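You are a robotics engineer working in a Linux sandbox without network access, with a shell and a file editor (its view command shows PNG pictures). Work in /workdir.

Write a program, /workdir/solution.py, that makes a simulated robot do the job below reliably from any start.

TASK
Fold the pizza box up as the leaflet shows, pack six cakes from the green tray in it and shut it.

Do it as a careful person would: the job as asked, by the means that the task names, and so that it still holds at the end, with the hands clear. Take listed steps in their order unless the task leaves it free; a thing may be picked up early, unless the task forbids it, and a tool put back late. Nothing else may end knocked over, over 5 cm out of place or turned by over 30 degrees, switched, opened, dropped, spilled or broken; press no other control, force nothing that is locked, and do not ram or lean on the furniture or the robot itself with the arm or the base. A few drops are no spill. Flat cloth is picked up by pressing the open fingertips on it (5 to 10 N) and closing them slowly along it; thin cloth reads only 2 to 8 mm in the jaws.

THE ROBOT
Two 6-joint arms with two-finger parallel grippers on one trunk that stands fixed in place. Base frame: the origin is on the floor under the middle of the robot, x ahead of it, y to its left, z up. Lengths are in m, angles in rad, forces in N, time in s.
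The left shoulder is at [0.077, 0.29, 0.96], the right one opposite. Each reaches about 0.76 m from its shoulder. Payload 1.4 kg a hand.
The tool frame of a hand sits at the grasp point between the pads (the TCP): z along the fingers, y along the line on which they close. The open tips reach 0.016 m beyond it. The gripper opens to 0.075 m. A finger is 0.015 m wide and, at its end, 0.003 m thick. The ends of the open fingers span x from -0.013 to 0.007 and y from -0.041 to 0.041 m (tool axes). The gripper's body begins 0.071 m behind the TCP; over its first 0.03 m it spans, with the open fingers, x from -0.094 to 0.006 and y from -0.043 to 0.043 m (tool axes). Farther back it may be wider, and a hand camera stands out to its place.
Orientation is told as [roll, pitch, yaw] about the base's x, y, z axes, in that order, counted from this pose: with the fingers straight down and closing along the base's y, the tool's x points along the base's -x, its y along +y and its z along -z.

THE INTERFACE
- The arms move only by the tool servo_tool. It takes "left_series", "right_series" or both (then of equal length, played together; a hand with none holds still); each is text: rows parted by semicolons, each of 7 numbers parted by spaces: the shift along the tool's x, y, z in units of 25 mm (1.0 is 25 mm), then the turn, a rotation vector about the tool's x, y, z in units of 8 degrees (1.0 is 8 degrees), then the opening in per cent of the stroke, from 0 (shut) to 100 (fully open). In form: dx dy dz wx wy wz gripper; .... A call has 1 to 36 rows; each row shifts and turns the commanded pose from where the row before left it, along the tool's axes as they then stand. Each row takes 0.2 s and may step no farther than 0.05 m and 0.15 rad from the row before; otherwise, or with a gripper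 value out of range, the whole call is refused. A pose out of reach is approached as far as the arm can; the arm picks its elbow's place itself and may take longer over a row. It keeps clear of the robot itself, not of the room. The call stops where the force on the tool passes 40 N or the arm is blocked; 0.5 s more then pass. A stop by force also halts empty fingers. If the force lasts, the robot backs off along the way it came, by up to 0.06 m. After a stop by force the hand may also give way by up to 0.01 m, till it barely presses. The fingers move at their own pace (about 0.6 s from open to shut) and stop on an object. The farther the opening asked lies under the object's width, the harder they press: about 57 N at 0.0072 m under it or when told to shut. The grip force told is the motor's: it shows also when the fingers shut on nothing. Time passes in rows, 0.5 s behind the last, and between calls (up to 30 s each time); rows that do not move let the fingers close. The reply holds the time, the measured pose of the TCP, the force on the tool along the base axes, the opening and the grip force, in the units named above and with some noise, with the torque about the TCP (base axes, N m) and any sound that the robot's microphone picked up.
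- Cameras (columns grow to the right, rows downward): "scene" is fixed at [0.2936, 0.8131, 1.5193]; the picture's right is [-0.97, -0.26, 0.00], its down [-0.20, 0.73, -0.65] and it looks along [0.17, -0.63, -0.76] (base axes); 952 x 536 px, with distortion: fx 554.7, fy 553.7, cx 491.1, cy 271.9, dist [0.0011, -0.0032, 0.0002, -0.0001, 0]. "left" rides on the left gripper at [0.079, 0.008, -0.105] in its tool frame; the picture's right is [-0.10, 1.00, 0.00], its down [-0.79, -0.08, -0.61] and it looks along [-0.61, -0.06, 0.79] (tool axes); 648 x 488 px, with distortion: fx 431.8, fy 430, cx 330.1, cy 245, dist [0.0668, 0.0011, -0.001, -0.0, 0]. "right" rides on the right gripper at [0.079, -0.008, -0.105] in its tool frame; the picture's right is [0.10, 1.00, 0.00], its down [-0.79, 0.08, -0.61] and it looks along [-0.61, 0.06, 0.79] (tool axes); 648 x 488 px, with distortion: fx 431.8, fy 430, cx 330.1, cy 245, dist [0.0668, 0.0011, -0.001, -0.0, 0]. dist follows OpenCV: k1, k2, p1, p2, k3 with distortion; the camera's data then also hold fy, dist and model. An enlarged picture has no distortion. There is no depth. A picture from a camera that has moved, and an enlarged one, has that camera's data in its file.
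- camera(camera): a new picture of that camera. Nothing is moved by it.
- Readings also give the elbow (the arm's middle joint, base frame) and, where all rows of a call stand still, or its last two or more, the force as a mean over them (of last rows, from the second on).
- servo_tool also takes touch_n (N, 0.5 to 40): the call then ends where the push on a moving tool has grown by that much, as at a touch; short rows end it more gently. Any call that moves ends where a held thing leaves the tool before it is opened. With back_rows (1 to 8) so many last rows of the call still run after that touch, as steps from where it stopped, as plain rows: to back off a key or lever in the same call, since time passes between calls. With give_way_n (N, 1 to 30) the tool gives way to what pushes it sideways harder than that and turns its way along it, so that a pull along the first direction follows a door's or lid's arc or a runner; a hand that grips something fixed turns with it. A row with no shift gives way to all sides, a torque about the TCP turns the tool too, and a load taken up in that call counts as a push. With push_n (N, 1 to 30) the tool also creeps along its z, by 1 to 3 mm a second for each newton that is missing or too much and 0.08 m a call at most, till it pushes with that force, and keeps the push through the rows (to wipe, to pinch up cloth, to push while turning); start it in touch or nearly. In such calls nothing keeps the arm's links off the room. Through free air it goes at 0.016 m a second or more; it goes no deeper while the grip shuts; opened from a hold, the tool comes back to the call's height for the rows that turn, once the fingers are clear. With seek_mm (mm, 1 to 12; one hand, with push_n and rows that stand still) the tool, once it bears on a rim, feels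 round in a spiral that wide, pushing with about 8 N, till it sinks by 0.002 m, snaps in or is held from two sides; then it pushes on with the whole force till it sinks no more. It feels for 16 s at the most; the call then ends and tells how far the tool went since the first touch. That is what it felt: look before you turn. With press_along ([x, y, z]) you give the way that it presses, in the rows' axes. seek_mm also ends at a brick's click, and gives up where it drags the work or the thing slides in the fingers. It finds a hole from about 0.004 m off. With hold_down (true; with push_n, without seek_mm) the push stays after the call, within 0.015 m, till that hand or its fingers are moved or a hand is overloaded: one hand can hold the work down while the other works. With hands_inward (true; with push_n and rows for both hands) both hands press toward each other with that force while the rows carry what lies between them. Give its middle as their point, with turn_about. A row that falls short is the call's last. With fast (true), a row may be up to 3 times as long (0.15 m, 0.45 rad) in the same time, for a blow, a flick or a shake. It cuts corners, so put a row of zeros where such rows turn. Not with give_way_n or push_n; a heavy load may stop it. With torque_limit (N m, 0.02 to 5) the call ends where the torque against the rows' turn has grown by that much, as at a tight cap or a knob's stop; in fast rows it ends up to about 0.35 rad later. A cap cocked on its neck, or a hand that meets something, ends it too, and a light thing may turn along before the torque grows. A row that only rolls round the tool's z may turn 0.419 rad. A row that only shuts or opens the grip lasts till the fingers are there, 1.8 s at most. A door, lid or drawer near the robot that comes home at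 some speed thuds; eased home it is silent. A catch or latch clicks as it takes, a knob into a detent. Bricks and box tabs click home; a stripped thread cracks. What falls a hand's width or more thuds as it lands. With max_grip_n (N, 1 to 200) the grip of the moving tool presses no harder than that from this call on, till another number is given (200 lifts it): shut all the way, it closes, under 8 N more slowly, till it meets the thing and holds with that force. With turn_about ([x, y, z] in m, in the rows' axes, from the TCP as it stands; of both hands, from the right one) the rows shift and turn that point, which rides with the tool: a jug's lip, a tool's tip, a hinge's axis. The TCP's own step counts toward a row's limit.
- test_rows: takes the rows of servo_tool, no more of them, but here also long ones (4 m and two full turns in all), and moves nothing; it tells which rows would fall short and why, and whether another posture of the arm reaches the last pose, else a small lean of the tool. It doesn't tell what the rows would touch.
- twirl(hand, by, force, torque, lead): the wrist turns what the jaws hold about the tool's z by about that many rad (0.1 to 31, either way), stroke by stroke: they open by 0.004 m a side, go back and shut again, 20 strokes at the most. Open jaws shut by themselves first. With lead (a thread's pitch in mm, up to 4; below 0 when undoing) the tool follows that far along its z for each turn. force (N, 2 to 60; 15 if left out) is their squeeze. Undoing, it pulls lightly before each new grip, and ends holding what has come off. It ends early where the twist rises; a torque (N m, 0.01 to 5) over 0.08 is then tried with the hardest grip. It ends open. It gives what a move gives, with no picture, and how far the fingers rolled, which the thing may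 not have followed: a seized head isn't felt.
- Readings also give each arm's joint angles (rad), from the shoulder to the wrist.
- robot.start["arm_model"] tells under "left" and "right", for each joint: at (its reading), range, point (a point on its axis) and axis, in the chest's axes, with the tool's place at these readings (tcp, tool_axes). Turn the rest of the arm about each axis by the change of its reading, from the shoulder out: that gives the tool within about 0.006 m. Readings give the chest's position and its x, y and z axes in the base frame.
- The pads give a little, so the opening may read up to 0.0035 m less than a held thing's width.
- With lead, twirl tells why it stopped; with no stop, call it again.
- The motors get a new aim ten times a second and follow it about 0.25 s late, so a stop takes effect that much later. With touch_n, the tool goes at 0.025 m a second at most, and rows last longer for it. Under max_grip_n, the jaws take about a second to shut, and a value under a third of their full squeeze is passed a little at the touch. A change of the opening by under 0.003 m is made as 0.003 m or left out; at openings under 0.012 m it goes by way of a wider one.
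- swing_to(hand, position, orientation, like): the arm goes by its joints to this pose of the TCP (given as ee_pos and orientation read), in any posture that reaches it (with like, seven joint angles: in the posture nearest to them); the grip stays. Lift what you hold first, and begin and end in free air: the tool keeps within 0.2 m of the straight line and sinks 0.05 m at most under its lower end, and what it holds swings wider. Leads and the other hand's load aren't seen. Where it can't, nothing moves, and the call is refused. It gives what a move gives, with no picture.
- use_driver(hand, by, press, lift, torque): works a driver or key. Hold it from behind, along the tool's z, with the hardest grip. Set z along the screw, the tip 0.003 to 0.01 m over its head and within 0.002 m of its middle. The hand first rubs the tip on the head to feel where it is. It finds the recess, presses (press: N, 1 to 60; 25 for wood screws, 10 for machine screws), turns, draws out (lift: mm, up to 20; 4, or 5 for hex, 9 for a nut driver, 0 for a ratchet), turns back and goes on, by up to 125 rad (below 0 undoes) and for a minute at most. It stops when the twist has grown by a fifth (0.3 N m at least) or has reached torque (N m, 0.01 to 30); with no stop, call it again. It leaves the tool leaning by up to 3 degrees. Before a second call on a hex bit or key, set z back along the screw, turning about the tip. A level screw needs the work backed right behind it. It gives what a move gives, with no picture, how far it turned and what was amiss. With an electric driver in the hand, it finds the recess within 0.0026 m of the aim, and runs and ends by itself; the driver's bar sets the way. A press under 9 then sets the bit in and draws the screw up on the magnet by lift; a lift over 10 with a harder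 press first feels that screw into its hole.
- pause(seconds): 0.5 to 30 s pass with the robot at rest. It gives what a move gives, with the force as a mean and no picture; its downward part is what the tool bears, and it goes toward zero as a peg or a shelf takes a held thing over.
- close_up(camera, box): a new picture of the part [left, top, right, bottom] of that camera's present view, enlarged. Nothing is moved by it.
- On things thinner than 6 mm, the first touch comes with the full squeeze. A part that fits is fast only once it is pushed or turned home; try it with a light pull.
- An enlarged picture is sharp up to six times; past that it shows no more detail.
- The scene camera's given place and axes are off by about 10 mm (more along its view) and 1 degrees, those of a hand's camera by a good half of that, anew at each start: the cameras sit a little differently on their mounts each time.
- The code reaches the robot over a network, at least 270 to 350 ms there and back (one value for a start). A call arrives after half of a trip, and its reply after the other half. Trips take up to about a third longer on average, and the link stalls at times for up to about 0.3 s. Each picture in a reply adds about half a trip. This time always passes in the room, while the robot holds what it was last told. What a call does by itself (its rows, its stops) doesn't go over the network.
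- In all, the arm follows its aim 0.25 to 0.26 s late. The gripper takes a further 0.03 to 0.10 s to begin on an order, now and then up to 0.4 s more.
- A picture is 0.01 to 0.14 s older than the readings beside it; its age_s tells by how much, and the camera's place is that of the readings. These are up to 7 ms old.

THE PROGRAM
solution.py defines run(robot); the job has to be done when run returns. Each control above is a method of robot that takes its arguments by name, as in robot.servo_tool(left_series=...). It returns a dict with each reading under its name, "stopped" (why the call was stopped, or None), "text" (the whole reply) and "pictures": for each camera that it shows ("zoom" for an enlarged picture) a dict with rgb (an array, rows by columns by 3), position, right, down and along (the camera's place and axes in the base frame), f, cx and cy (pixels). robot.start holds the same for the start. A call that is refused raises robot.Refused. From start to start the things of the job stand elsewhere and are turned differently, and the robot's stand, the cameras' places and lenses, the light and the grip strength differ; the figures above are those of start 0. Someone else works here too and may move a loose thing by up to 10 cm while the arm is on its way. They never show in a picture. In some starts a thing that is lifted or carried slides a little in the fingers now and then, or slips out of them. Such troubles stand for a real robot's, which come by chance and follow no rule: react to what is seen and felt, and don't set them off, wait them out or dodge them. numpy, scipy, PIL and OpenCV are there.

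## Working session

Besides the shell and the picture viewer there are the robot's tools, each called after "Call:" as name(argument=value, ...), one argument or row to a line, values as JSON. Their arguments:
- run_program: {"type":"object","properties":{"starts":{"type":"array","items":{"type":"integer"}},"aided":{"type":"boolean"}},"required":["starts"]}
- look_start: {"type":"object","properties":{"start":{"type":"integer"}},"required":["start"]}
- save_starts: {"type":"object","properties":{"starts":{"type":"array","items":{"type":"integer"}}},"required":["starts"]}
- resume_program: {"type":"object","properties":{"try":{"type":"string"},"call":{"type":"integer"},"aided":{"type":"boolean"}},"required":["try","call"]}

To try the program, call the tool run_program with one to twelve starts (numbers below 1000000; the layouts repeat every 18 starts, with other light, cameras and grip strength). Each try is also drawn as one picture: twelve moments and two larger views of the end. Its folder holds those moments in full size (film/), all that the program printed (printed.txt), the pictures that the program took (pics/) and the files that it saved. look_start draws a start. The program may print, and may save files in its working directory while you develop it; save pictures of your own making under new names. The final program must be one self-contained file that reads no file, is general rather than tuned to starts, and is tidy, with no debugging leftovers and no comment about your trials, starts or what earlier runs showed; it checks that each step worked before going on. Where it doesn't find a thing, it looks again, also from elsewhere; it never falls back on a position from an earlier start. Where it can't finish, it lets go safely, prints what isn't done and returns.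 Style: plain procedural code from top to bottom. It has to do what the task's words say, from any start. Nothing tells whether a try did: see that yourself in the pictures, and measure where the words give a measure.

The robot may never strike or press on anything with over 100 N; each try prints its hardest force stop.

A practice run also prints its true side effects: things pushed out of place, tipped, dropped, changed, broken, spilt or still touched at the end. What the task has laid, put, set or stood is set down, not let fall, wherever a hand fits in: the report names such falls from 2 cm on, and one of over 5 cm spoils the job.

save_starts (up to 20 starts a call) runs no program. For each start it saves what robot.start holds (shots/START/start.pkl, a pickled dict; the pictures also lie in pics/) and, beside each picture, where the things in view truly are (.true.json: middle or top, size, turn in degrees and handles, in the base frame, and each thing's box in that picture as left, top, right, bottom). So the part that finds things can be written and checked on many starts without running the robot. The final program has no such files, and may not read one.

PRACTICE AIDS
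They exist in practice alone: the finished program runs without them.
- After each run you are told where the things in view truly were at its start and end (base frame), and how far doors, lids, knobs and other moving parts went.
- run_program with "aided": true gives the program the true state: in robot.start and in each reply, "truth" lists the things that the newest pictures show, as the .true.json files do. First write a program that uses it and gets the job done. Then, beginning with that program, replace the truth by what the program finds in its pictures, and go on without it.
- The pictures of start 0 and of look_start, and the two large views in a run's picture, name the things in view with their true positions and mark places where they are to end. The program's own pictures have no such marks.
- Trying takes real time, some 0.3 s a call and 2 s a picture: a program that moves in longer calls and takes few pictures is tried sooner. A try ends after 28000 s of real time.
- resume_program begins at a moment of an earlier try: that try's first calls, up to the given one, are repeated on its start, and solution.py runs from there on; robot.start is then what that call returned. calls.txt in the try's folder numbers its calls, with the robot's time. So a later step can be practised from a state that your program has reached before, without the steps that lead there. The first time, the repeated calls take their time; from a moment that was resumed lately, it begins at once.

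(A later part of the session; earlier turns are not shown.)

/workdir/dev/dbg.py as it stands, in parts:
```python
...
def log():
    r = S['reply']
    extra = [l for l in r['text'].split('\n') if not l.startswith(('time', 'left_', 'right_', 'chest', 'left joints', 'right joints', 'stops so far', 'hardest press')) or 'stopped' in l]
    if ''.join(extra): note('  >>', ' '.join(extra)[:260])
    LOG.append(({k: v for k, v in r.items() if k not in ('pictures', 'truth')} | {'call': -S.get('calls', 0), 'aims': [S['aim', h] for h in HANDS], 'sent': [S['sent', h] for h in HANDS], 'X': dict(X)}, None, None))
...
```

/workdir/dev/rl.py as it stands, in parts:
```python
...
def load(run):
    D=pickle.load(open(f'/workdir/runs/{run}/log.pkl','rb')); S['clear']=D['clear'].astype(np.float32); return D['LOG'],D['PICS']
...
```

```bash
cd /workdir && sed -n 440,881p dev/two.py
```

```text
    if S['reply'][hand + '_grip_width'] < 0.001:
        raise Trouble(f'the {name} is not in the fingers')
    believe(name, 0.59 * (peak - 5))
    poses = [grasping(hand, name, np.array([*point, HALF_CARD]) + R[:, 0] * 0.004, R, 0, dict(zip(lineage(name), angles)))
             for angles in along_knots([(peak, lean), (angle_of(name) + 8, 89 if name.endswith('ear') else lean)], 10)]
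    go(hand, *poses, turn=0.14)
    go(hand, pose(*poses[-1][:2], 0.04), wait=2)
    go(hand, hovering(hand, S['aim', hand], 0.05 if name.endswith('ear') else 0.09))
    lift(hand)


def fold_ear(where, end):
    """The left hand bends an ear in while the right one presses on the flat front wall or, later, on the base."""
    u = 1 if where == 'far' else -1
    if end == 'front':
        v, tilts, peak, spots = -0.116, (0, 12, -12, 24), 140, [(-u * 0.07, -0.17), (-u * 0.03, -0.17)]
    else:
        v, tilts, peak, spots = 0.118, (-12, 0, 12), 156, [(x, y) for x in (-0.06, -0.02, 0.02, 0.06) for y in (-0.045, -0.025)]
    name, directions = f'{where} {end} ear', [rot(UP, u * tilt) @ [-u, 0, 0] for tilt in tilts]
    _, how, stance = get_ready(lambda: team_up(tab_works(name, (u * 0.127, v), directions, peak, [84 if end == 'front' else 90]), spots), name)
    press('right', stance)
    bend_tab(how)
    let_go()


def fold_held(name, point, directions, peak, lids, yaws):
    """The right hand turns the box to where the left one can best bend this panel, and holds it there."""
    def options(cost):
        grips, found = wall_grips(), []
        works = [(merit + reach_merit('left', *poses), poses, how) for _, merit, poses, how in tab_works(name, point, directions, peak, lids)]
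        for merit, poses, how in sorted(works, key=lambda work: -work[0])[:6]:
            busy = np.vstack([taken('left', p) for p in poses])
            merit += room_merit(min(leeway('left', p) for p in poses), 0.012, 0.028) + 3 * min(off_card(spheres('left', poses[1])[8:]), 0.012) - cost
            found += [(merit + worth + here.get(grip, -0.03) + room_merit(apart(busy, holding), 0.035, 0.055), X['box'], grip, how)
                      for grip, (worth, holding) in grips.items()]
        return found

    here = {grip: worth for grip, (worth, _) in wall_grips().items() if worth > -0.03}
    places = [best_place([x, 0.115, yaw])[:2] for yaw in yaws for x in (0.38, 0.41, 0.44, 0.47)]
    merit, place, grip, how = best(option for place, cost in places for option in supposing(place, options, 0.2 * cost + 0.02 * abs(place[2] - X['box'][2])))
    if grip not in here:
        shift(place)
    take_box(grip)
    move_box(grip, place)
    plan_info('left', [*how[3:], np.degrees(np.arcsin(how[2][int(name.endswith('ear')), 2]))], S['aim', 'right'], tab_path(*how, 9), merit)  #D
    inspect(hands=['left'])
    travel('left', tab_path(*how, 2)[0])
    look('left')
    bend_tab(how)
    leave_box(grip)


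def fold_wing(where):
    u = 1 if where == 'far' else -1
    fold_held(where + ' wing', (u * 0.128, 0.25), [rot(UP, -u * tilt) @ [0, -1, 0] for tilt in (20, 14, 8, 2)], 157, angle_of('lid') + np.array([0, -15, 15]), (0, 15, 30, 45, 60))


def fold_lid_flap():
    fold_held('lid flap', (0.03, 0.305), [rot(UP, tilt) @ [0, -1, 0] for tilt in (0, 20, -20)], 118, np.array([65, 55, 45]) - angle_of('back wall'), (-25, -12, 0))


def tipping(hand, where, place, sign, tilt):
    """A hand takes a side by its faces and lifts the base about the front wall's crease."""
    u = 1 if where == 'far' else -1
    R = rot(UP, tilt) @ np.array([(0, -sign * u, 0), (0, 0, sign), (-u, 0, 0)]).T
    tip, R = grasping(hand, where + ' side', np.array([u * 0.132, place, HALF_CARD]), R, 0, {})[:2]
    point, out, _ = section('front wall', 0, 1, 0)
    turns = [(rot(cross(UP, out), a), min(1, a / 14)) for a in np.linspace(0, 40, 13)]
    return [pose(tip, R, 0.035)] + [eased(hand, pose(point + T @ (tip - point), T @ R, 0, T @ UP * 2.8 * k), limit=10) for T, k in turns]


def break_front():
    """Breaks the front wall's crease: one hand holds that wall flat, the other lifts the base."""
    def plan():
        works = []
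        for hand, *how in itertools.product(HANDS, SIDES, (0.025, 0.055), (-1, 1), (-30, -15, 0, 15, 30)):
            poses = tipping(hand, *how)
            works.append((hand, -0.0005 * abs(how[3]), [hovering(hand, poses[0], 0.06), *poses[::5], poses[-1]], how))
        return team_up(works, [(0, -0.099)])

    hand, how, stance = get_ready(plan)
    press(other(hand), stance)
    poses = tipping(hand, *how)
    go(hand, hovering(hand, poses[0], 0.04), poses[0], step=0.02, wait=1)
    go(hand, poses[1], wait=3)
    show('grip', [hand])  #D
    go(hand, *poses[1:], wait=2)
    show('tipped', [hand])  #D
    springs_back('front wall', 27)
    go(hand, *poses[-2:0:-1])
    go(hand, poses[0], wait=2)
    let_go()


def raise_front():
    raise_flap('front wall', 0.1065, 90, (-0.02, 0, 0.02), [(u, 0.025) for u in (-0.04, -0.015, 0.015, 0.04)])


def roll_pose(plane, wall, fold, moment, gap=0.03):
    """The inner finger holds the inner wall bent over by `fold` from the front wall, pressing as steeply as friction lets it."""
    w, f, radius = np.radians(wall), np.radians(wall + fold), 0.044
    steep = f + np.radians(np.interp(fold, [0, 25, 80, 105], [0, 17, 17, 5]))
    return finger(plane, 0.051 * np.cos(w) + radius * np.cos(f) + 0.003 * np.sin(f), HALF_CARD + 0.051 * np.sin(w) + radius * np.sin(f) - HALF_CARD * np.cos(f),
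                  moment / radius * np.sin(steep), -moment / radius * np.cos(steep), gap, np.interp(wall + fold, [110, 165], [10, -8]), -1)


def tuck_pose(plane, fold):
    """Bends the inner wall down by this angle with the inner finger while the outer one backs the front wall."""
    f = np.radians(fold)
    s = -0.004 - 0.037 * np.cos(f) - HALF_CARD * np.sin(f)
    return finger(plane, s, 0.0525 - 0.037 * np.sin(f) + HALF_CARD * np.cos(f), np.interp(fold, [0, 25, 50], [-1, -2, 0]), np.interp(fold, [0, 45, 80], [8.5, 6, 3]),
                  np.interp(fold, [25, 50], [0.016, 0.003]) - s, np.interp(fold, [0, 25], [-8, 0]), -1)


def roll_path(plane):
    """Breaks the wall top's crease against the ears, lets them spring back, and rolls the inner wall over them and down.
    A wall that has been rolled before is pushed upright with the outer finger instead."""
    now, fold = angle_of('front wall'), angle_of('wall top') + angle_of('inner wall')
    if fold > 85:
        path = [finger(plane, 0.038 * np.cos(a) + 0.002, 0.038 * np.sin(a), 7 * k * np.sin(a), -7 * k * np.cos(a), OPEN, 30)
                for k in np.linspace(0, 1, 9) for a in [np.radians(now - 20 + (110 - now) * k)]]
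        path += [finger(plane, 0.002, 0.038, *knot) for knot in along_knots([(7, 0, OPEN, 30), (6, 0, 0.05, 35), (1, 5, 0.042, 0)], 9)]
        return path + [tuck_pose(plane, fold) for fold in np.linspace(26, 62, 9)]
    w, f = np.radians([now, now + fold])
    path = [finger(plane, 0.051 * np.cos(w) + 0.0555 * max(np.cos(f), 0) + 0.022, 0.051 * np.sin(w) + 0.0555 * np.sin(f) - 0.016, 0, 0, 0.03, 10, -1)]
    for knots, n in [([(now + 5, fold, 0.02), (86, fold + 5, 0.13)], 8), ([(88, fold + 10, 0.18), (91, max(27, fold + 15), 0.28), (90, max(70, fold + 20), 0.29)], 12),
                     ([(88, 62, 0.2), (66, max(36, fold), 0.06)], 4), ([(70, max(44, fold), 0.1), (80, 72, 0.28), (80, 102, 0.36, 0.055)], 12)]:
        path += [roll_pose(plane, *knot) for knot in along_knots([(*knot, 0.03)[:4] for knot in knots], n)]
    return path + [tuck_pose(plane, fold) for fold in np.linspace(5, 62, 13)]


def roll_front():
    def plan():
        works, shapes = [], [panel_frames({'front wall': 90, 'wall top': top, 'inner wall': inner}) for top, inner in ((66, 10), (90, 45))]
        for how in itertools.product((-0.045, -0.03, -0.015, 0, 0.03), (-1, 1), range(-48, 49, 6)):
            plane = section('front wall', *how)
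            path = roll_path(plane)
            room = min(off_card(spheres('right', aim)[4:], shape) for aim, shape in zip((roll_pose(plane, 90, 76, 0), path[-1]), shapes))
            merit = room_merit(room, 0.009, 0.016) + reach_merit('right', *path[::4]) - 0.1 * abs(how[0])
            merit -= np.interp(abs(how[2]), [0, 36, 42, 48], [0, 0.036, 0.1, 0.25])
            works.append(('right', merit, [raised('right', path[0], 0.12)] + path[::8] + path[-1:], how))
        return team_up(works, [(u, v) for u in (-0.05, 0, 0.05) for v in (0.02, 0.04)], box_frame()[1][:, 1] * -2)

    hand, how, stance = get_ready(plan)
    plane = section('front wall', *how)
    press(other(hand), stance)
    if angle_of('front wall') < 72:
        path = roll_path(plane)
        S['clicks'] = 0
        go(hand, raised(hand, path[0], 0.12), path[0], wait=1)
        for i in range(1, len(path), 4):
            go(hand, *path[i:i + 4])
            info('roll %.0f' % (S['reply'][hand + '_grip_width'] * 1000), hand, plane, -1)  #D
        if fingertip(hand, plane, -1)[1] > 0.04:
            raise Trouble('the inner wall did not go down')
    else:
        go(hand, *(finger(plane, -0.0035, z, 0, 0, 0.04, 0, 0) for z in (0.09, 0.02)), step=0.015)
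    for name in *DOUBLE_WALL, 'near side', 'far side':
        believe(name, 90)
    seat_tabs(hand, *how)


def top_holds(hand):
    """Poses in which the shut fingers press across the top of the double wall, each with its merit."""
    u, v, _ = box_frame()[1].T
    for place, sign, lean, inward in itertools.product((-0.08, -0.055, 0.055, 0.08), (-1, 1), range(-40, 41, 10), (0, 10, 20)):
        R = rot(v, lean) @ rot(u, -inward) @ facing(sign * v)
        aim = pose(on_box(place, -0.076, 0.055) + 0.003 * R[:, 0], R)
        if margin(hand, aim) > 0.04 and aim[0][0] > S['edge'] + 0.012:
            aim = pose(*aim[:3], hardest(hand, aim, -UP, 26.0))
            yield reach_merit(hand, aim) + room_merit(leeway(hand, aim), 0.01, 0.025) - 0.0003 * abs(lean) - 0.001 * abs(inward - 10) - 0.003 * aim[3][2], aim


def seat_tabs(hand, place, sign, sideways):
    """One hand presses on top of the double wall and the other pinches it, in turns, till the tabs click into their slots.
    The wall top is held down a while before and after, so that its crease takes the set."""
    def pinching(place, sideways, gap=0.025):
        return finger(section('front wall', place, sign, sideways), 0.002, 0.018, 0, 0.1, gap, 0)

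    holder, options = other(hand), []
    holds = [(merit, aim, np.vstack([taken(holder, p) for p in (aim, raised(holder, aim, 0.1))])) for merit, aim in top_holds(holder)]
    for u, lean in itertools.product((-0.045, -0.03, -0.015, 0, 0.03), range(-48, 49, 6)):
        pinch = pinching(u, lean)
        busy = np.vstack([taken(hand, p) for p in (pinch, raised(hand, pinch, 0.075))])
        room = min(leeway(hand, pinch), off_card(spheres(hand, pinch)[4:], but=DOUBLE_WALL))
        worth = reach_merit(hand, pinch) + room_merit(room, 0.01, 0.022) - 0.3 * abs(u) - 0.3 * abs(u - place) - 0.001 * abs(lean - sideways)
        options += [(worth + merit + room_merit(apart(balls, busy), 0.028, 0.045), aim, pinch, (u, lean)) for merit, aim, balls in holds]
    merit, stance, pinch, how = best(options)
    plan_info(hand, how, stance, [pinch], merit)  #D
    go(hand, pinching(place, sideways), pinch, step=0.01, wait=1)
    show('open', [hand])  #D
    lift(holder, 0.08)
    travel(holder, raised(holder, stance, 0.08))
    settle(holder, raised(holder, stance, 0.07))
    press(holder, stance)
    show('pressed', HANDS)  #D
    if measured(holder)[0][2] < TABLE + 0.03:
        raise Trouble('the front wall is not up')
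    S['robot'].pause(seconds=12)
    shut = pinching(*how, 0.009)
    for _ in range(4):
        go(holder, pose(*stance[:3], -UP * 7))
        go(hand, shut, pose(*shut[:2], 0, -UP * 6), step=0.003, wait=5)
        show('shut clicks %d' % S['clicks'], HANDS)  #D
        go(holder, stance)
        go(hand, S['aim', hand], wait=4, max_grip_n=12)
        show('eased clicks %d' % S['clicks'], HANDS)  #D
        go(hand, pose(*shut[:2], 0.024, -UP * 2), wait=4, max_grip_n=200)
        show('slipped clicks %d' % S['clicks'])  #D
        if MOCK: S['clicks'] = 2  #D
        if S['clicks'] >= 2:
            S['robot'].pause(seconds=25)
            peep('set', holder)  #D
            break
    let_go()


def holding_lid(plane, wall, lid, gap=0.0, depth=0.065, pull=0.0, push=0.0):
    """Holds the lid by its faces from above, pulls along it and pushes across it; the plane is that of the lid's crease in the flat blank."""
    w, a, radius = np.radians(wall), np.radians(wall + lid), 0.1963 - depth
    return finger(plane, 0.051 * (np.cos(w) - 1) + radius * np.cos(a), HALF_CARD + 0.051 * np.sin(w) + radius * np.sin(a),
                  push * np.sin(a) - pull * np.cos(a), -push * np.cos(a) - pull * np.sin(a), gap, 90 - wall - lid, 0)


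def lid_pull(plane):
    """The lid's crease is the weaker one, so the back wall is raised by a pull along the lid."""
    return [holding_lid(plane, wall, 100 - 0.85 * wall, 0, 0.065, np.interp(wall, [10, 30, 70], [2, 4, 4.5]), np.interp(wall, [10, 70], [0.5, 2])) for wall in range(10, 71, 4)]


def raise_lid():
    width, resistance = 0.1963, 1.0
    hand, plane, _ = catch_edge('lid', width, 1, 7, 62, [(u, v) for u in (-0.07, -0.045, -0.02) for v in (0.005, 0.02)], lid_pull, {'back wall': 65, 'lid': 45})
    go(hand, eased(hand, finger(plane, 0.13, 0.19)), finger(plane, 0.21, 0.13), finger(plane, 0.21, 0.03))
    info('freed', hand, plane)  #D
    go(hand, *(sweep_pose(plane, width, a, resistance) for a in np.linspace(12, 112, 24)), step=0.015, wait=1)
    peek('right'); info('swept', hand, plane)  #D
    go(hand, holding_lid(plane, 8, 90, 0.03), step=0.012)
    path = lid_pull(plane)
    go(hand, holding_lid(plane, 8, 90), wait=4)
    peek('right'); info('grasped %.1f' % (S['reply'][hand + '_grip_width'] * 1000), hand, plane, 0)  #D
    go(hand, *path, wait=1)
    S['robot'].pause(seconds=10)
    peep('lid', 'right')  #D
    believe('back wall', 30)
    believe('lid', 53)
    go(hand, holding_lid(plane, 50, 42), holding_lid(plane, 27, 54), step=0.012)
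    go(hand, holding_lid(plane, 27, 54, 0.05), wait=2)
    go(hand, eased(hand, holding_lid(plane, 27, 54, 0.05, -0.025)))
    lift(other(hand))


def holding_cake(hand, bottom, turn, lean, gap=CAKE_GAP, rise=0.0):
    """The pose at a cake that stands on this point; the fingers lean away from the shoulder, turned about the upright by `turn`."""
    way = rot(UP, turn) @ outward(hand, bottom)
    R = rot(cross(way, UP), lean) @ facing(-way)
    return pose(bottom + UP * (0.017 + rise) + R @ [0.003, 0, 0.008], R, gap)


def cake_grips(hand, bottom, others):
    """For each lean of the hand, the best turn at a cake's place, with its merit."""
    frames, found = panel_frames(), {}
    cakes = np.array([(*cake[:2], cake[2] + 0.01, 0.023) for cake in others] + [(0, 0, 9, 0)])
    for lean, turn in itertools.product(range(0, 37, 6), range(-90, 91, 15)):
        poses = [holding_cake(hand, bottom, turn, lean, 0.056, rise) for rise in (0, 0.08)]
        reach = margin(hand, *poses)
        if reach > 0.04:
            balls = spheres(hand, poses[0])
            room = min(off_card(balls[2:], frames), 0.008) + 0.5 * min(apart(balls, cakes), 0.006) + min(*(leeway(hand, p) for p in (poses[0], hovering(hand, poses[1], 0.03))), 0.02)
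            found[lean] = max(found.get(lean, (-9,)), (0.2 * min(reach, 0.15) + 8 * room - 0.0004 * lean - 0.00005 * abs(turn), turn))
    return found


def free_slots():
    slots = [on_box(u, v, 0.003) for v in (0.034, -0.025) for u in (0.056, 0, -0.056)]
    return [slot for slot in slots if nearest_cake(slot, 0.013) is None]


def pack_cake():
    """Carries the cake that suits best to the next free place in the box. One that lies astray in the box comes first."""
    def others(cake):
        return [rest for rest in S['cakes'] if rest is not cake]

    slots, options = free_slots(), []
    placed_well = [nearest_cake(on_box(u, v), 0.013) for u in (0.056, 0, -0.056) for v in (0.034, -0.025)]
    loose = [cake for cake in S['cakes'] if all(cake is not good for good in placed_well)]
    for cake in [cake for cake in loose if np.linalg.norm(cake - on_box(0, 0)) < 0.11] or loose:
        slot = next((slot for slot in slots if all(np.linalg.norm(rest - slot) > 0.047 for rest in others(cake))), slots[0])
        for hand in HANDS:
            here, there = cake_grips(hand, cake, others(cake)), cake_grips(hand, slot, others(cake))
            options += [(here[lean][0] + there[lean][0] + 0.08 * (hand == 'right') + 0.05 * cake[1], hand, cake, slot, lean, here[lean][1], there[lean][1])
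                        for lean in here if lean in there]
    merit, hand, cake, slot, lean, first, second = best(options)
    note('cake', round(merit, 3), hand, np.round(cake[:2] * 1000), lean, first, second)  #D
    cake = take_cake(hand, cake, first, lean)
    try:
        set_cake(hand, slot, second, lean)
    except Trouble:
        if not is_holding(hand):
            raise
        note('TROUBLE cake put back')  #D
        set_cake(hand, cake, first, lean)


def take_cake(hand, cake, turn, lean):
    """Looks at the cake from above and again from just over it, grips it and returns its place.
    The fingers shut only a little under its width, to leave no dent."""
    travel(hand, hovering(hand, holding_cake(hand, cake, turn, lean, 0.066, 0.03), 0.07), wait=1)
    note_cakes(snap(hand))
    if (cake := nearest_cake(cake, 0.02)) is None:
        raise Trouble('the cake is not where it was')
    settle(hand, holding_cake(hand, cake, turn, lean, 0.066, 0.035))
    found = cakes_in(snap(hand))
    if MOCK: found = [cake]  #D
    note('  close', [np.round((seen - cake)[:2] * 1000) for seen in found if np.linalg.norm(seen - cake) < 0.04])  #D
    if S['tries'] < 2 and not any(np.linalg.norm(seen - cake) < 0.01 for seen in found):
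        raise Trouble('the cake has been moved')
    go(hand, holding_cake(hand, cake, turn, lean, 0.066), step=0.012, wait=1)
    go(hand, holding_cake(hand, cake, turn, lean), wait=7, max_grip_n=4)
    show('cake N%.1f' % S['reply'][hand + '_grip_force'], [hand])  #D
    if MOCK: S['reply'][hand + '_grip_force'] = 4; S['mock cakes'] = [c for c in S['cakes'] if c is not cake] + free_slots()[:1]  #D
    if not is_holding(hand):
        raise Trouble('no cake is in the fingers')
    S['cakes'] = [rest for rest in S['cakes'] if rest is not cake]
    return cake


def set_cake(hand, slot, turn, lean):
    """Lifts the held cake over the walls, sets it down on this place and looks how it stands."""
    over, down, free = (holding_cake(hand, slot, turn, lean, *knot) for knot in ((CAKE_GAP, 0.075), (CAKE_GAP, 0), (0.054, 0.04)))
    go(hand, pose([*S['aim', hand][0][:2], over[0][2]], *S['aim', hand][1:3]), carrying=True)
    make_room(hand, over)
    go(hand, over, carrying=True)
    settle(hand, holding_cake(hand, slot, turn, lean, rise=0.034), step=0.015, carrying=True)
    go(hand, down, pose(*down[:3], -UP), step=0.008, wait=1, carrying=True)
    show('set N%.1f' % S['reply'][hand + '_grip_force'], [hand])  #D
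    go(hand, pose(*down[:2], 0.054), wait=2)
    go(hand, free, hovering(hand, free, 0.07), step=0.02, wait=1, max_grip_n=200)
    note_cakes(snap(hand))


def straddle(plane, s, z, lean, push=0.0, gap=OPEN):
    """The open hand lies behind the lid with its lower fingertip at this place. As it stands up, it rolls, to keep its wrist in reach."""
    tip, R, *rest = finger(plane, s, z, push, 0.1 * push, gap, lean)
    lower, T = plane[0] + plane[1] * s + UP * z, rot(R[:, 2], np.interp(lean, [32, 60], [35, 0]))
    return lower + T @ (tip - lower), T @ R, *rest


def tucking(plane, rise, flap, push=0.0, down=0.0, radius=0.027):
    """One fingertip lies near the end of the lid, which rises by this angle; the other one holds the flap at its angle to the lid."""
    lid, flap = np.exp(1j * np.radians([rise, rise - flap]))
    upper, lower = lid * (0.13 + 0.0015j), lid * 0.1533 + flap * (radius + 0.0015j)
    return finger(plane, lower.real - 0.163, lower.imag + 0.0525, push, down, abs(lower - upper), -np.angle(lower - upper, True))


def shutting_planes():
    """The planes across the back wall and the front wall in which the left and the right hand work best."""
    backs, fronts = [], []
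    for place, sign, sideways in itertools.product((-0.03, 0, 0.03), (-1, 1), range(-30, 31, 6)):
        back, front = (on_box(place, 0.0815), *section('back wall', place, sign, sideways)[1:]), section('front wall', place, sign, sideways)
        poses = [straddle(back, *knot) for knot in ((0.15, 0.02, 68), (0.04, 0.035, 73), (0.002, 0.044, 70, 8), (0.002, 0.044, 46, 9))]
        backs.append((min(margin('left', *poses), 0.2) - 0.002 * abs(sideways) - abs(place), back))
        poses = [tucking(front, *knot) for knot in ((42, 70, 0, 0, 0.06), (25, 35), (11, 115, 2), (0, 20))] + [finger(front, 0.002, 0.03, 7, 0, 0, 38)]
        fronts.append((min(margin('right', *poses), 0.2) - 0.003 * abs(sideways) - 3 * abs(place), front))
    return best(backs)[1], best(fronts)[1]


def push_up(back, front):
    """The left hand pushes the lid up with its upper finger till the lower one reaches the back wall, and that wall upright.
    Where the lid's crease has carried the finger up, it comes again, lower. It then leans the lid down, so that the wings slip in
    before the back ears. The right hand backs the box meanwhile."""
    def backing(s, z, push=0.0):
        return finger(front, s, z, push, 0.2 * push, 0, 38)

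    def advance(*knots):
        for ends in zip(knots, knots[1:]):
            steps = along_knots(ends, 8)
            play({'left': [straddle(back, *step) for step in steps], 'right': [backing(0.002, 0.03, max(step[3] - 1, 0)) for step in steps]})
            if not MOCK: peek('right'); info('up %s' % np.round(fingertip('left', back) * 1000), 'right', front)  #D
            if fingertip('right', front)[0] > 0.022:
                raise Trouble('the box slides away')
        return fingertip('left', back)[1] < 0.051

    wall, lid = np.radians([angle_of('back wall'), angle_of('back wall') + angle_of('lid')])
    start = max(0.145, 0.051 * np.cos(wall) + 0.1533 * np.cos(lid) + 0.02)
    travel('right', backing(0.03, 0.1))
    settle('right', backing(0.012, 0.03))
    travel('left', straddle(back, start + 0.015, 0.05, 60, 0, 0.06))
    settle('left', straddle(back, start, 0.018, 68, 0, 0.06))
    go('right', backing(0.002, 0.03), step=0.006)
    steep = 0.017, 0.042, 75, 4.5, OPEN
    if not advance((start, 0.018, 68, 0, 0.06), (0.11, 0.018, 68, 0.5, 0.06), (0.072, 0.028, 70, 2, OPEN), (0.04, 0.036, 73, 3, OPEN), steep):
        advance(steep, (0.055, 0.04, 70, 0, OPEN), (0.06, 0.022, 70, 0, OPEN), (0.035, 0.025, 73, 2, OPEN), steep := (0.017, 0.036, 75, 4.5, OPEN))
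    if not advance(steep, (0.002, 0.044, 70, 8, OPEN), (0.002, 0.044, 46, 8, OPEN)):
        raise Trouble('the finger has slid up off the back wall')
    S['robot'].pause(seconds=10)
    play({'left': through('left', [straddle(back, 0.002, 0.044, 45, 0.5)]), 'right': through('right', [backing(0.002, 0.03)])})
    go('right', backing(0.05, 0.04), backing(0.07, 0.13), step=0.015)


def tuck_flap(back, front):
    """The right hand takes the lid down with one finger, pinches the flap in with the other and carries it down behind the front wall,
    while the left one backs the box. Then it presses the lid home."""
    def move(*knots):
        steps = along_knots(knots, 7 * len(knots) - 6) + [knots[-1]] * 3
        play({'right': [tucking(front, *step) for step in steps], 'left': [straddle(back, 0.002, 0.044, 45, 0.5 + 0.8 * step[2]) for step in steps]})
        if not MOCK: peek('right'); info('tuck %s d%s g%.0f/%.0f N%.1f %s' % (knots[-1][:2], np.round(np.array([front[1], UP]) @ (measured('right')[0] - S['aim', 'right'][0]) * 1000), S['reply']['right_grip_width'] * 1000, S['aim', 'right'][2] * 1000, S['reply']['right_grip_force'], np.round(fingertip('left', back) * 1000)), 'right', front)  #D

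    front = front[0] - front[1] * np.clip(fingertip('left', back)[0] - 0.002, -0.01, 0.01), *front[1:]
    flat = 42 if S['tries'] == 0 else 24
    over, onto, bent, down = (42, 70, 0, 0, 0.06), (25, flat, 0, 0.3, 0.029), (24, 118, 2.5, 1, 0.027), (11, 114, 2, 2, 0.027)
    go('right', hovering('right', tucking(front, *over), 0.03))
    settle('right', tucking(front, *over))
    move(over, (27, 52, 0, 0.3, 0.056), (25, flat - 5, 0, 0.3, 0.048), onto)
    move(onto, (25, 65, 1, 0.5, 0.027), (25, 85, 3, 1, 0.027))
    move((25, 85, 3, 1, 0.027), bent)
    if MOCK: S['reply']['right_grip_force'] = 1  #D
    if front[1] @ (measured('right')[0] - S['aim', 'right'][0]) < -0.002 and S['reply']['right_grip_force'] < 0.3:
        raise Trouble('the lid flap is not in the fingers')
    move(bent, down)
    if fingertip('right', front)[1] > 0.057:
        raise Trouble('the lid flap has landed on the front wall')
    move(down, (12, 92, 0, 1, 0.019), (12, 30, 0, 1, 0.03))
    S['trim', 'right'] = np.zeros(3)
    go('left', straddle(back, 0.012, 0.044, 50), straddle(back, 0.09, 0.06, 55))
    home = finger(front, -0.036, 0.054, 0, 2, 0.07, 10, -1)
    go('right', finger(front, -0.036, 0.074, 0, 1.5, 0.07, 10, -1), home, step=0.006, wait=1)
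    for _ in range(3):
        peep('home', 'right')  #D
        if (high := fingertip('right', front, -1)[1] - 0.054) < 0.003:
            break
        S['trim', 'right'] = S['trim', 'right'] - UP * min(high, 0.008)
        go('right', home, wait=2)
    S['robot'].pause(seconds=10)
    go('right', pose(*home[:3]), raised('right', home, 0.13), step=0.015)


def shut_lid():
    planes = shutting_planes()
    push_up(*planes)
    tuck_flap(*planes)
    for name in 'back wall', 'lid', 'lid flap':
        believe(name, 90)
```

```bash
cd /workdir && cat dev/act.py dev/kin.py; cat /tmp/grip.py
```

```text
GAZE = unit([-0.36, 0.0, 0.93])
EYE = np.array([0.079, 0.0, -0.121])
OPEN = 0.075
SHOTS = {'left': [(0, -0.09, 0, 0, 15), (0.06, -0.06, -85, 0, 25), (-0.06, 0.04, -85, 0, -15), (0, 0.11, 0, 30, 0), (0, 0.06, 0, -30, 0),
                  (0.06, 0.2, 85, 0, 25), (-0.06, 0.1, 85, 0, -15), (0, 0.26, 0, 0, 0)],
         'right': [(0, -0.12, 0, 0, 15), (-0.06, -0.09, -70, 0, 10), (-0.06, -0.04, 70, 0, 10), (0, -0.04, 0, 25, 10), (0, -0.06, 0, -25, 10),
                   (-0.04, -0.12, 0, 0, -15), (0, 0.04, 0, 0, 25)]}
PARK = {'left': np.array([0.24, 0.5, 0.98]), 'right': np.array([0.26, -0.42, 0.94])}


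def facing(x):
    """Axes of an upright tool whose x points this way."""
    return np.array([unit(x), cross(-UP, unit(x)), -UP]).T


def outward(hand, point):
    return unit((point - SHOULDER[hand]) * [1, 1, 0])


def best(options):
    """The option with the highest merit, which comes first in each. On a further try a near rival may win."""
    if not (options := list(options)):
        raise Trouble('no arm reaches there')
    return max(options, key=lambda option: option[0] + 0.003 * S['tries'] * np.random.randn())


def margin(hand, *poses):
    return min(readings(hand, aim)[1] for aim in poses)


def eased(hand, aim, pivot=None, limit=60):
    """The pose, leaned toward the shoulder about its tip or a pivot as far as the arm needs to reach it."""
    pivot = aim[0] if pivot is None else pivot
    turns = (rot(cross(outward(hand, aim[0]), UP), lean) for lean in range(0, limit + 1, 2))
    poses = ((pivot + T @ (aim[0] - pivot), T @ aim[1], *aim[2:]) for T in turns)
    return next((p for p in poses if margin(hand, p) > 0.05), aim)


def viewing(hand, point, R, distance=0.3):
    return eased(hand, pose(point - R @ (EYE + GAZE * distance), R, OPEN), point)


def other(hand):
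    return HANDS[hand == 'left']


def raised(hand, aim, height):
    return eased(hand, pose([*aim[0][:2], max(aim[0][2], TABLE + height)], aim[1], aim[2]))


def parked(hand):
    return pose(PARK[hand], facing(-outward(hand, PARK[hand])), S['aim', hand][2])


def route(hand, aim):
    """A way through free air to this pose, and the room that it leaves beyond what is needed."""
    start, rest, frames = pose(*S['aim', hand][:3]), taken(other(hand), S['aim', other(hand)]), panel_frames()

    def room(p):
        balls, told = spheres(hand, p), claimed(hand, p)
        return np.array([apart(told, rest) - 0.04, off_card(balls, frames) - 0.025, min(off_room(balls), off_room(told)) - 0.015,
                         (balls[:, 2] - balls[:, 3]).min() - TABLE - 0.05, margin(hand, p) * 0.1])

    excused = np.minimum(np.minimum(room(start), room(aim)) - 0.003, 0)
    best = -np.inf, None
    for stops in [[]] + [[raised(hand, p, height) for p in (start, aim)] for height in (0.15, 0.22, 0.3)] + [
            [raised(hand, start, height), parked(hand), raised(hand, aim, height)] for height in (0.1, 0.3)]:
        q = [joints(hand, *p[:2])[0] for p in [start, *stops, aim]]
        way = [pose(*chain(hand, a + (b - a) * k)[:2], aim[2]) for a, b in zip(q, q[1:])
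               for k in np.linspace(0, 1, 2 + int(np.linalg.norm((b - a) * [1.3, 1.3, 1, 1, 1, 1]) / 0.13))[1:]]
        best = max(best, (min((room(p) - excused).min() for p in way), way), key=lambda option: option[0])
        if best[0] >= 0:
            break
    return best[::-1]


def park(hand):
    S['trim', hand] = np.zeros(3)
    go(hand, *route(hand, parked(hand))[0], step=0.045, turn=0.145)


def make_room(hand, aim, needed=False):
    """Parks the other arm if it is idle and in the way of this pose."""
    idle = S['aim', other(hand)]
    if not idle[3].any() and (needed or apart(claimed(hand, aim), claimed(other(hand), idle)) < 0.033):
        park(other(hand))


def travel(hand, aim, *then, **options):
    """Goes to a pose through free air, and on through further poses in straight lines."""
    make_room(hand, aim, route(hand, aim)[1] < 0)
    way, room = route(hand, aim)
    S['trim', hand] = np.zeros(3)
    if room < -0.005: note('TIGHT route', hand, round(room * 1000))  #D
    go(hand, *way, *then, step=0.045, turn=0.145, **options)


def picture(name):
    reply = {**S['reply'], **S['robot'].camera(camera=name)}
    logpic(name, reply)  #D
    if name in HANDS:
        take_stock(name, reply)
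    return reply


def snap(name):
    reply = picture(name)
    return view_of(name, reply['pictures'][name], reply)


def overview(hand, point, back, distance):
    """A picture of this point from above, taken from farther off where the card is in the way, or an arm that holds it."""
    def merit(aim):
        return min(apart(taken(hand, aim), taken(other(hand), rest)), 0.05) * rest[3].any() + min(off_card(spheres(hand, aim)), 0.03) + min(margin(hand, aim), 0)

    out, rest = outward(hand, point), S['aim', other(hand)]
    travel(hand, max((viewing(hand, point + [0, aside, 0], rot(out, -300 * aside) @ rot(cross(out, UP), back) @ facing(-out), distance + more)
                      for aside in (0, 0.03, 0.06, 0.09, 0.12) for more in (0, 0.025, 0.05, 0.075)), key=merit), wait=1)
    return snap(hand)


def survey(hand, pairs, ends):
    """Calibrates an arm from pictures of the flat blank."""
    replies = []
    for u, v, roll, sideways, back in SHOTS[hand]:
        point = on_box(u, v)
        out = outward(hand, point)
        aims = (viewing(hand, point, rot(out, sideways * k) @ rot(cross(out, UP), 5 + (back - 5) * k) @ rot(UP, roll) @ facing(-out)) for k in (1, 0.6, 0.2))
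        if aim := next((aim for aim in aims if leeway(hand, aim) > 0.02 and margin(hand, aim) > 0.03), None):
            travel(hand, aim, wait=1)
            replies.append(picture(hand))
    views = calibrate(hand, replies, pairs, ends)
    for hand in HANDS:
        S['calibrated', hand], S['aim', hand] = X[hand], pose(*measured(hand), OPEN)
    return views


def size_up(scene, view):
    """Finds the blank, the leaflet and the table's edge, and calibrates both arms."""
    if not find_box(scene, view):
        raise Trouble('the flat box was not found')
    note('found', np.array(S['fits']))  #D
    S['left end'] = max(0.63, X['box'][1] + 0.47)
    find_leaflet(scene)
    pairs, ends = [], []
    if not (views := survey('left', pairs, ends)) or not survey('right', pairs, ends):
        raise Trouble('the pictures of the flat box disagree')
    park('right')
    park('left')
    if MOCK: return mock_bearings()  #D
    find_edge(views)
    scene = snap('scene')
    refine([scene], {'wobble': WOBBLE * 8}, (20, 12, 6, 3))
    if support(scene) > 0.7:
        find_leaflet(scene)
    X['wobble'] = np.zeros(6)
    bearings_info()  #D


def inspect(*hinges, hands=HANDS[::-1], guesses=({},)):
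    """Looks at the box from above, finds it anew and measures these hinges."""
    for back, distance in (15, 0.36), (0, 0.44), (30, 0.4):
        middle = placed(RIM, RIM_PANEL)[np.isin(RIM_PANEL, [0, *map(NAMES.index, hinges)])].mean(0)
        views = [overview(hand, middle - 0.02 * outward(hand, middle), back, distance) for hand in hands]
        if MOCK: return  #D
        found = locate(views, hinges, guesses)
        found = compare(hinges, found)  #D
        X.update({hand: S['calibrated', hand] for hand in hands})
        if found:
            return
    raise Trouble('the box was lost from sight')


def look(*hands, hinges=()):
    """A last look from just over the work, which may also measure hinges anew."""
    if MOCK: return  #D
    views = [snap(hand) for hand in hands]
    X.update({hand: S['calibrated', hand] for hand in hands})
    fit(views, [], np.array([0.003, 0.003, 0.02]), (10, 6, 3))
    for name in hinges:
        X.update(max(likely_angles(views, name, dict(X)), key=lambda option: option[0])[1])
    if look_info(views): return  #D
    if support(*views) < 0.42:
        raise Trouble('the box is not where it was')


def nearest_cake(point, within):
    cakes = [cake for cake in S['cakes'] if np.linalg.norm((cake - point)[:2]) < within]
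    return min(cakes, key=lambda cake: np.linalg.norm(cake - point), default=None)


def note_cakes(view):
    """Brings the list of cakes up to date. A far view only confirms a known cake, and a slanting one does not see behind the box's walls."""
    if MOCK: return mock_cakes(view)  #D
    eye, found = lens(view)[0], cakes_in(view)
    cakes_info(view, found)  #D
    for i, fresh in enumerate(found):
        if np.linalg.norm(fresh - eye) > 0.34 and (known := nearest_cake(fresh, 0.025)) is not None:
            found[i] = known
    for cake in S['cakes']:
        shown = sample(view['open'], project(view, cake + CUBE[None] * [0.02, 0.02, 0] + UP * 0.028)).all()
        steep = unit(eye - cake)[2] > (0.9 if np.linalg.norm(cake - on_box(0, 0)) < 0.12 else 0.55)
        if not (shown and steep) and all(np.linalg.norm(cake - fresh) > 0.04 for fresh in found):
            found.append(cake)
    S['cakes'] = found


def find_cakes():
    """Looks over the table to the right of the box, and farther round, till six cakes are known."""
    for shift in (0, 0), (0, 0), (-0.09, 0), (0.07, -0.08), (0.07, 0.1), (-0.05, -0.14), (-0.05, 0.18):
        loose = [cake for cake in S['cakes'] if np.linalg.norm(cake - on_box(0, 0)) > 0.13]
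        middle = np.mean(loose, 0) if loose else np.array([0.42, max(X['box'][1] - 0.36, -0.25), TABLE])
        point = np.clip(middle + [*shift, 0], [0.3, -0.35, 0], [0.6, 0.2, 1])
        note_cakes(overview('right', point, 10, 0.4))
        if len(S['cakes']) == 6:
            return
    raise Trouble('six cakes were not found')
import itertools
import re
import numpy as np
import cv2
from scipy.optimize import least_squares
from scipy.spatial.distance import cdist
from scipy.spatial.transform import Rotation

HANDS = ('left', 'right')
SHOULDER = {'left': np.array([0.06, 0.3, 0.96]), 'right': np.array([0.06, -0.3, 0.96])}
UP = np.array([0.0, 0.0, 1.0])
DOWN = np.diag([-1.0, 1.0, -1.0])
TIP = np.array([0.0, 0.0, 0.016])
WRIST = np.array([-0.0441, 0.0, -0.1825])
STIFFNESS = np.array([80.0, 80.0, 80.0, 10.0, 10.0, 10.0])


def turned(vector):
    return cv2.Rodrigues(np.asarray(vector, float))[0]


def rot(axis, degrees):
    return turned(unit(axis) * np.radians(degrees))


def cross(a, b):
    return np.array([a[1] * b[2] - a[2] * b[1], a[2] * b[0] - a[0] * b[2], a[0] * b[1] - a[1] * b[0]])


def unit(v):
    return np.asarray(v, float) / np.linalg.norm(v)


def joints(hand, tip, R):
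    """Joint angles for a fingertip pose, and the least margin to a limit (negative: out of reach)."""
    w = tip + R @ WRIST - SHOULDER[hand]
    turn = np.arctan2(w[1], w[0])
    out = np.array([np.cos(turn), np.sin(turn), 0.0])
    pitch = np.arctan2(R[:, 2] @ out, R[2, 2]) % (2 * np.pi)
    swing = np.arcsin(np.clip(R[:, 2] @ cross(UP, out), -1, 1))
    axis = np.sin(pitch) * UP - np.cos(pitch) * out
    roll = np.arctan2(axis @ R[:, 1], -axis @ R[:, 0])
    r, h = w @ out - 0.02 - 0.074 * np.sin(pitch), w[2] - 0.074 * np.cos(pitch)
    span = np.hypot(r, h)
    bend = np.arccos(np.clip((span ** 2 - 0.264 ** 2 - 0.2522 ** 2) / (2 * 0.264 * 0.2522), -1, 1))
    lift = np.arctan2(r, h) - np.arctan2(0.2522 * np.sin(bend), 0.264 + 0.2522 * np.cos(bend))
    elbow = bend + 0.2405
    wrist = pitch - lift - elbow
    margin = min(2.059 - lift, 3.054 - elbow, 1.535 - abs(wrist), 1.535 - abs(swing), 2.059 - abs(roll), (0.5162 - span) * 8)
    return np.array([turn, lift, elbow, wrist, swing, roll]), margin


def chain(hand, q):
    """Fingertip pose, joint places and joint axes for the given joint angles."""
    out = np.array([np.cos(q[0]), np.sin(q[0]), 0.0])
    side = cross(UP, out)
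    points = [SHOULDER[hand], SHOULDER[hand] + 0.02 * out]
    for length, angle in [(0.264, q[1]), (0.2522, q[1] + q[2] - 0.2405), (0.074, q[1] + q[2] + q[3])]:
        along = np.sin(angle) * out + np.cos(angle) * UP
        points.append(points[-1] + length * along)
    axis = cross(along, side)
    z = np.cos(q[4]) * along + np.sin(q[4]) * side
    x = -np.cos(q[5]) * axis + np.sin(q[5]) * cross(axis, z)
    R = np.array([x, cross(z, x), z]).T
    return points[-1] - R @ WRIST, R, np.array(points + points[-1:]), np.array([UP, side, side, side, axis, z])
import glob,sys,pickle,re
for run in sys.argv[1:]:
    L=pickle.load(open(f'/workdir/runs/{run}/log.pkl','rb'))['LOG']; on=False; s=''; last=None
    for r,a,b in L:
        if 'stage' in r:
            if s: print(run[-3:],s)
            s=''; on='cakes' in r['stage']; continue
        if on and 'sent' in r:
            for i,h in enumerate(('left','right')):
              if 0.03<r['aims'][i][2]<0.045:
                m=re.search(r'row (\d+)',r['stopped'] or '')
                if not s: s='%s from %.1f F%s'%(h[0],last[h+'_grip_width']*1000,[round(x) for x in last[h+'_wrist_force']])
                s+=' |%s +%.1f %.1f/%.1f'%('L'+m[1] if m else '',r['time']-last['time'],r[h+'_grip_width']*1000,r[h+'_grip_force'])
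            last=r
```

```bash
cd /workdir && grep -h ">>" runs/086_*/dbg.txt runs/083_*/dbg.txt | sed -E 's/[0-9]+\.[0-9]+/F/g; s/row [0-9]+/row N/g' | cut -c1-230 | sort | uniq -c | sort -rn | head -24; grep -h "out of reach" runs/086_start86/dbg.txt | head -5; python3 - <<'E'
import pickle,glob
n=0
for d in sorted(glob.glob('/workdir/runs/08[36]_*')):
    try: L=pickle.load(open(d+'/log.pkl','rb'))['LOG']
    except Exception as e: continue
    for r,a,b in L:
        if 'sent' in r and r['stopped'] and 'left the tool' not in r['stopped'] and n<8:
            print(d[-11:], r['time'], r['stopped'][:250]); n+=1
E
```

```text
     86   >> stopped in row N (right hand): the held thing left the tool; the commanded pose is now the measured one
     34   >> right hand out of reach, approached as far as the arm can: row N (row N: the arm would meet the other arm; short by F m and F rad)
     22   >> heard: click, click
     16   >> left hand out of reach, approached as far as the arm can: row N (row N: joint 4 at its end (1 is at the shoulder); short by F m and F rad)
      7   >> stopped in row N (left hand): the held thing left the tool; the commanded pose is now the measured one
      5   >> left hand out of reach, approached as far as the arm can: row N (row N: joint 4, 5 at its end (1 is at the shoulder); short by F m and F rad)
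      4   >> left hand out of reach, approached as far as the arm can: row N (row N: joint 6 at its end (1 is at the shoulder); short by F m and F rad)
      4   >> left hand out of reach, approached as far as the arm can: row N (row N: joint 5 at its end (1 is at the shoulder); short by F m and F rad)
      3   >> right hand out of reach, approached as far as the arm can: row N (row N: joint 4, 6 at its end (1 is at the shoulder); short by F m and F rad)
      2   >> stopped in row N (right hand): the force on the tool passed its limit at 40 N (the readings are from after the stop); the commanded pose is now the measured one
      2   >> stopped in row N (left hand): the force on the tool passed its limit at 40 N (the readings are from after the stop); the commanded pose is now the measured one
      2   >> right hand out of reach, approached as far as the arm can: row N (row N: joint 4 at its end (1 is at the shoulder); short by F m and F rad)
      1   >> the left forearm leant on something, up to 20 N
  >> left hand out of reach, approached as far as the arm can: row 1 (row 1: joint 6 at its end (1 is at the shoulder); short by 0.025 m and 0.035 rad)
  >> left hand out of reach, approached as far as the arm can: row 1 (row 1: joint 6 at its end (1 is at the shoulder); short by 0.009 m and 0.07 rad)
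  >> left hand out of reach, approached as far as the arm can: row 1 (row 1: joint 6 at its end (1 is at the shoulder); short by 0.008 m and 0.07 rad)
  >> left hand out of reach, approached as far as the arm can: row 1 (row 1: joint 6 at its end (1 is at the shoulder); short by 0.008 m and 0.052 rad)
083_start59 342.1 stopped in row 8 (right hand): the force on the tool passed its limit at 40 N (the readings are from after the stop); the commanded pose is now the measured one
086_start78 602.4 stopped in row 1 (left hand): the force on the tool passed its limit at 40 N (the readings are from after the stop); the commanded pose is now the measured one
086_start83 1176.9 stopped in row 13 (right hand): the force on the tool passed its limit at 40 N (the readings are from after the stop); the commanded pose is now the measured one
086_start86 202.8 stopped in row 7 (left hand): the force on the tool passed its limit at 40 N (the readings are from after the stop); the commanded pose is now the measured one
```

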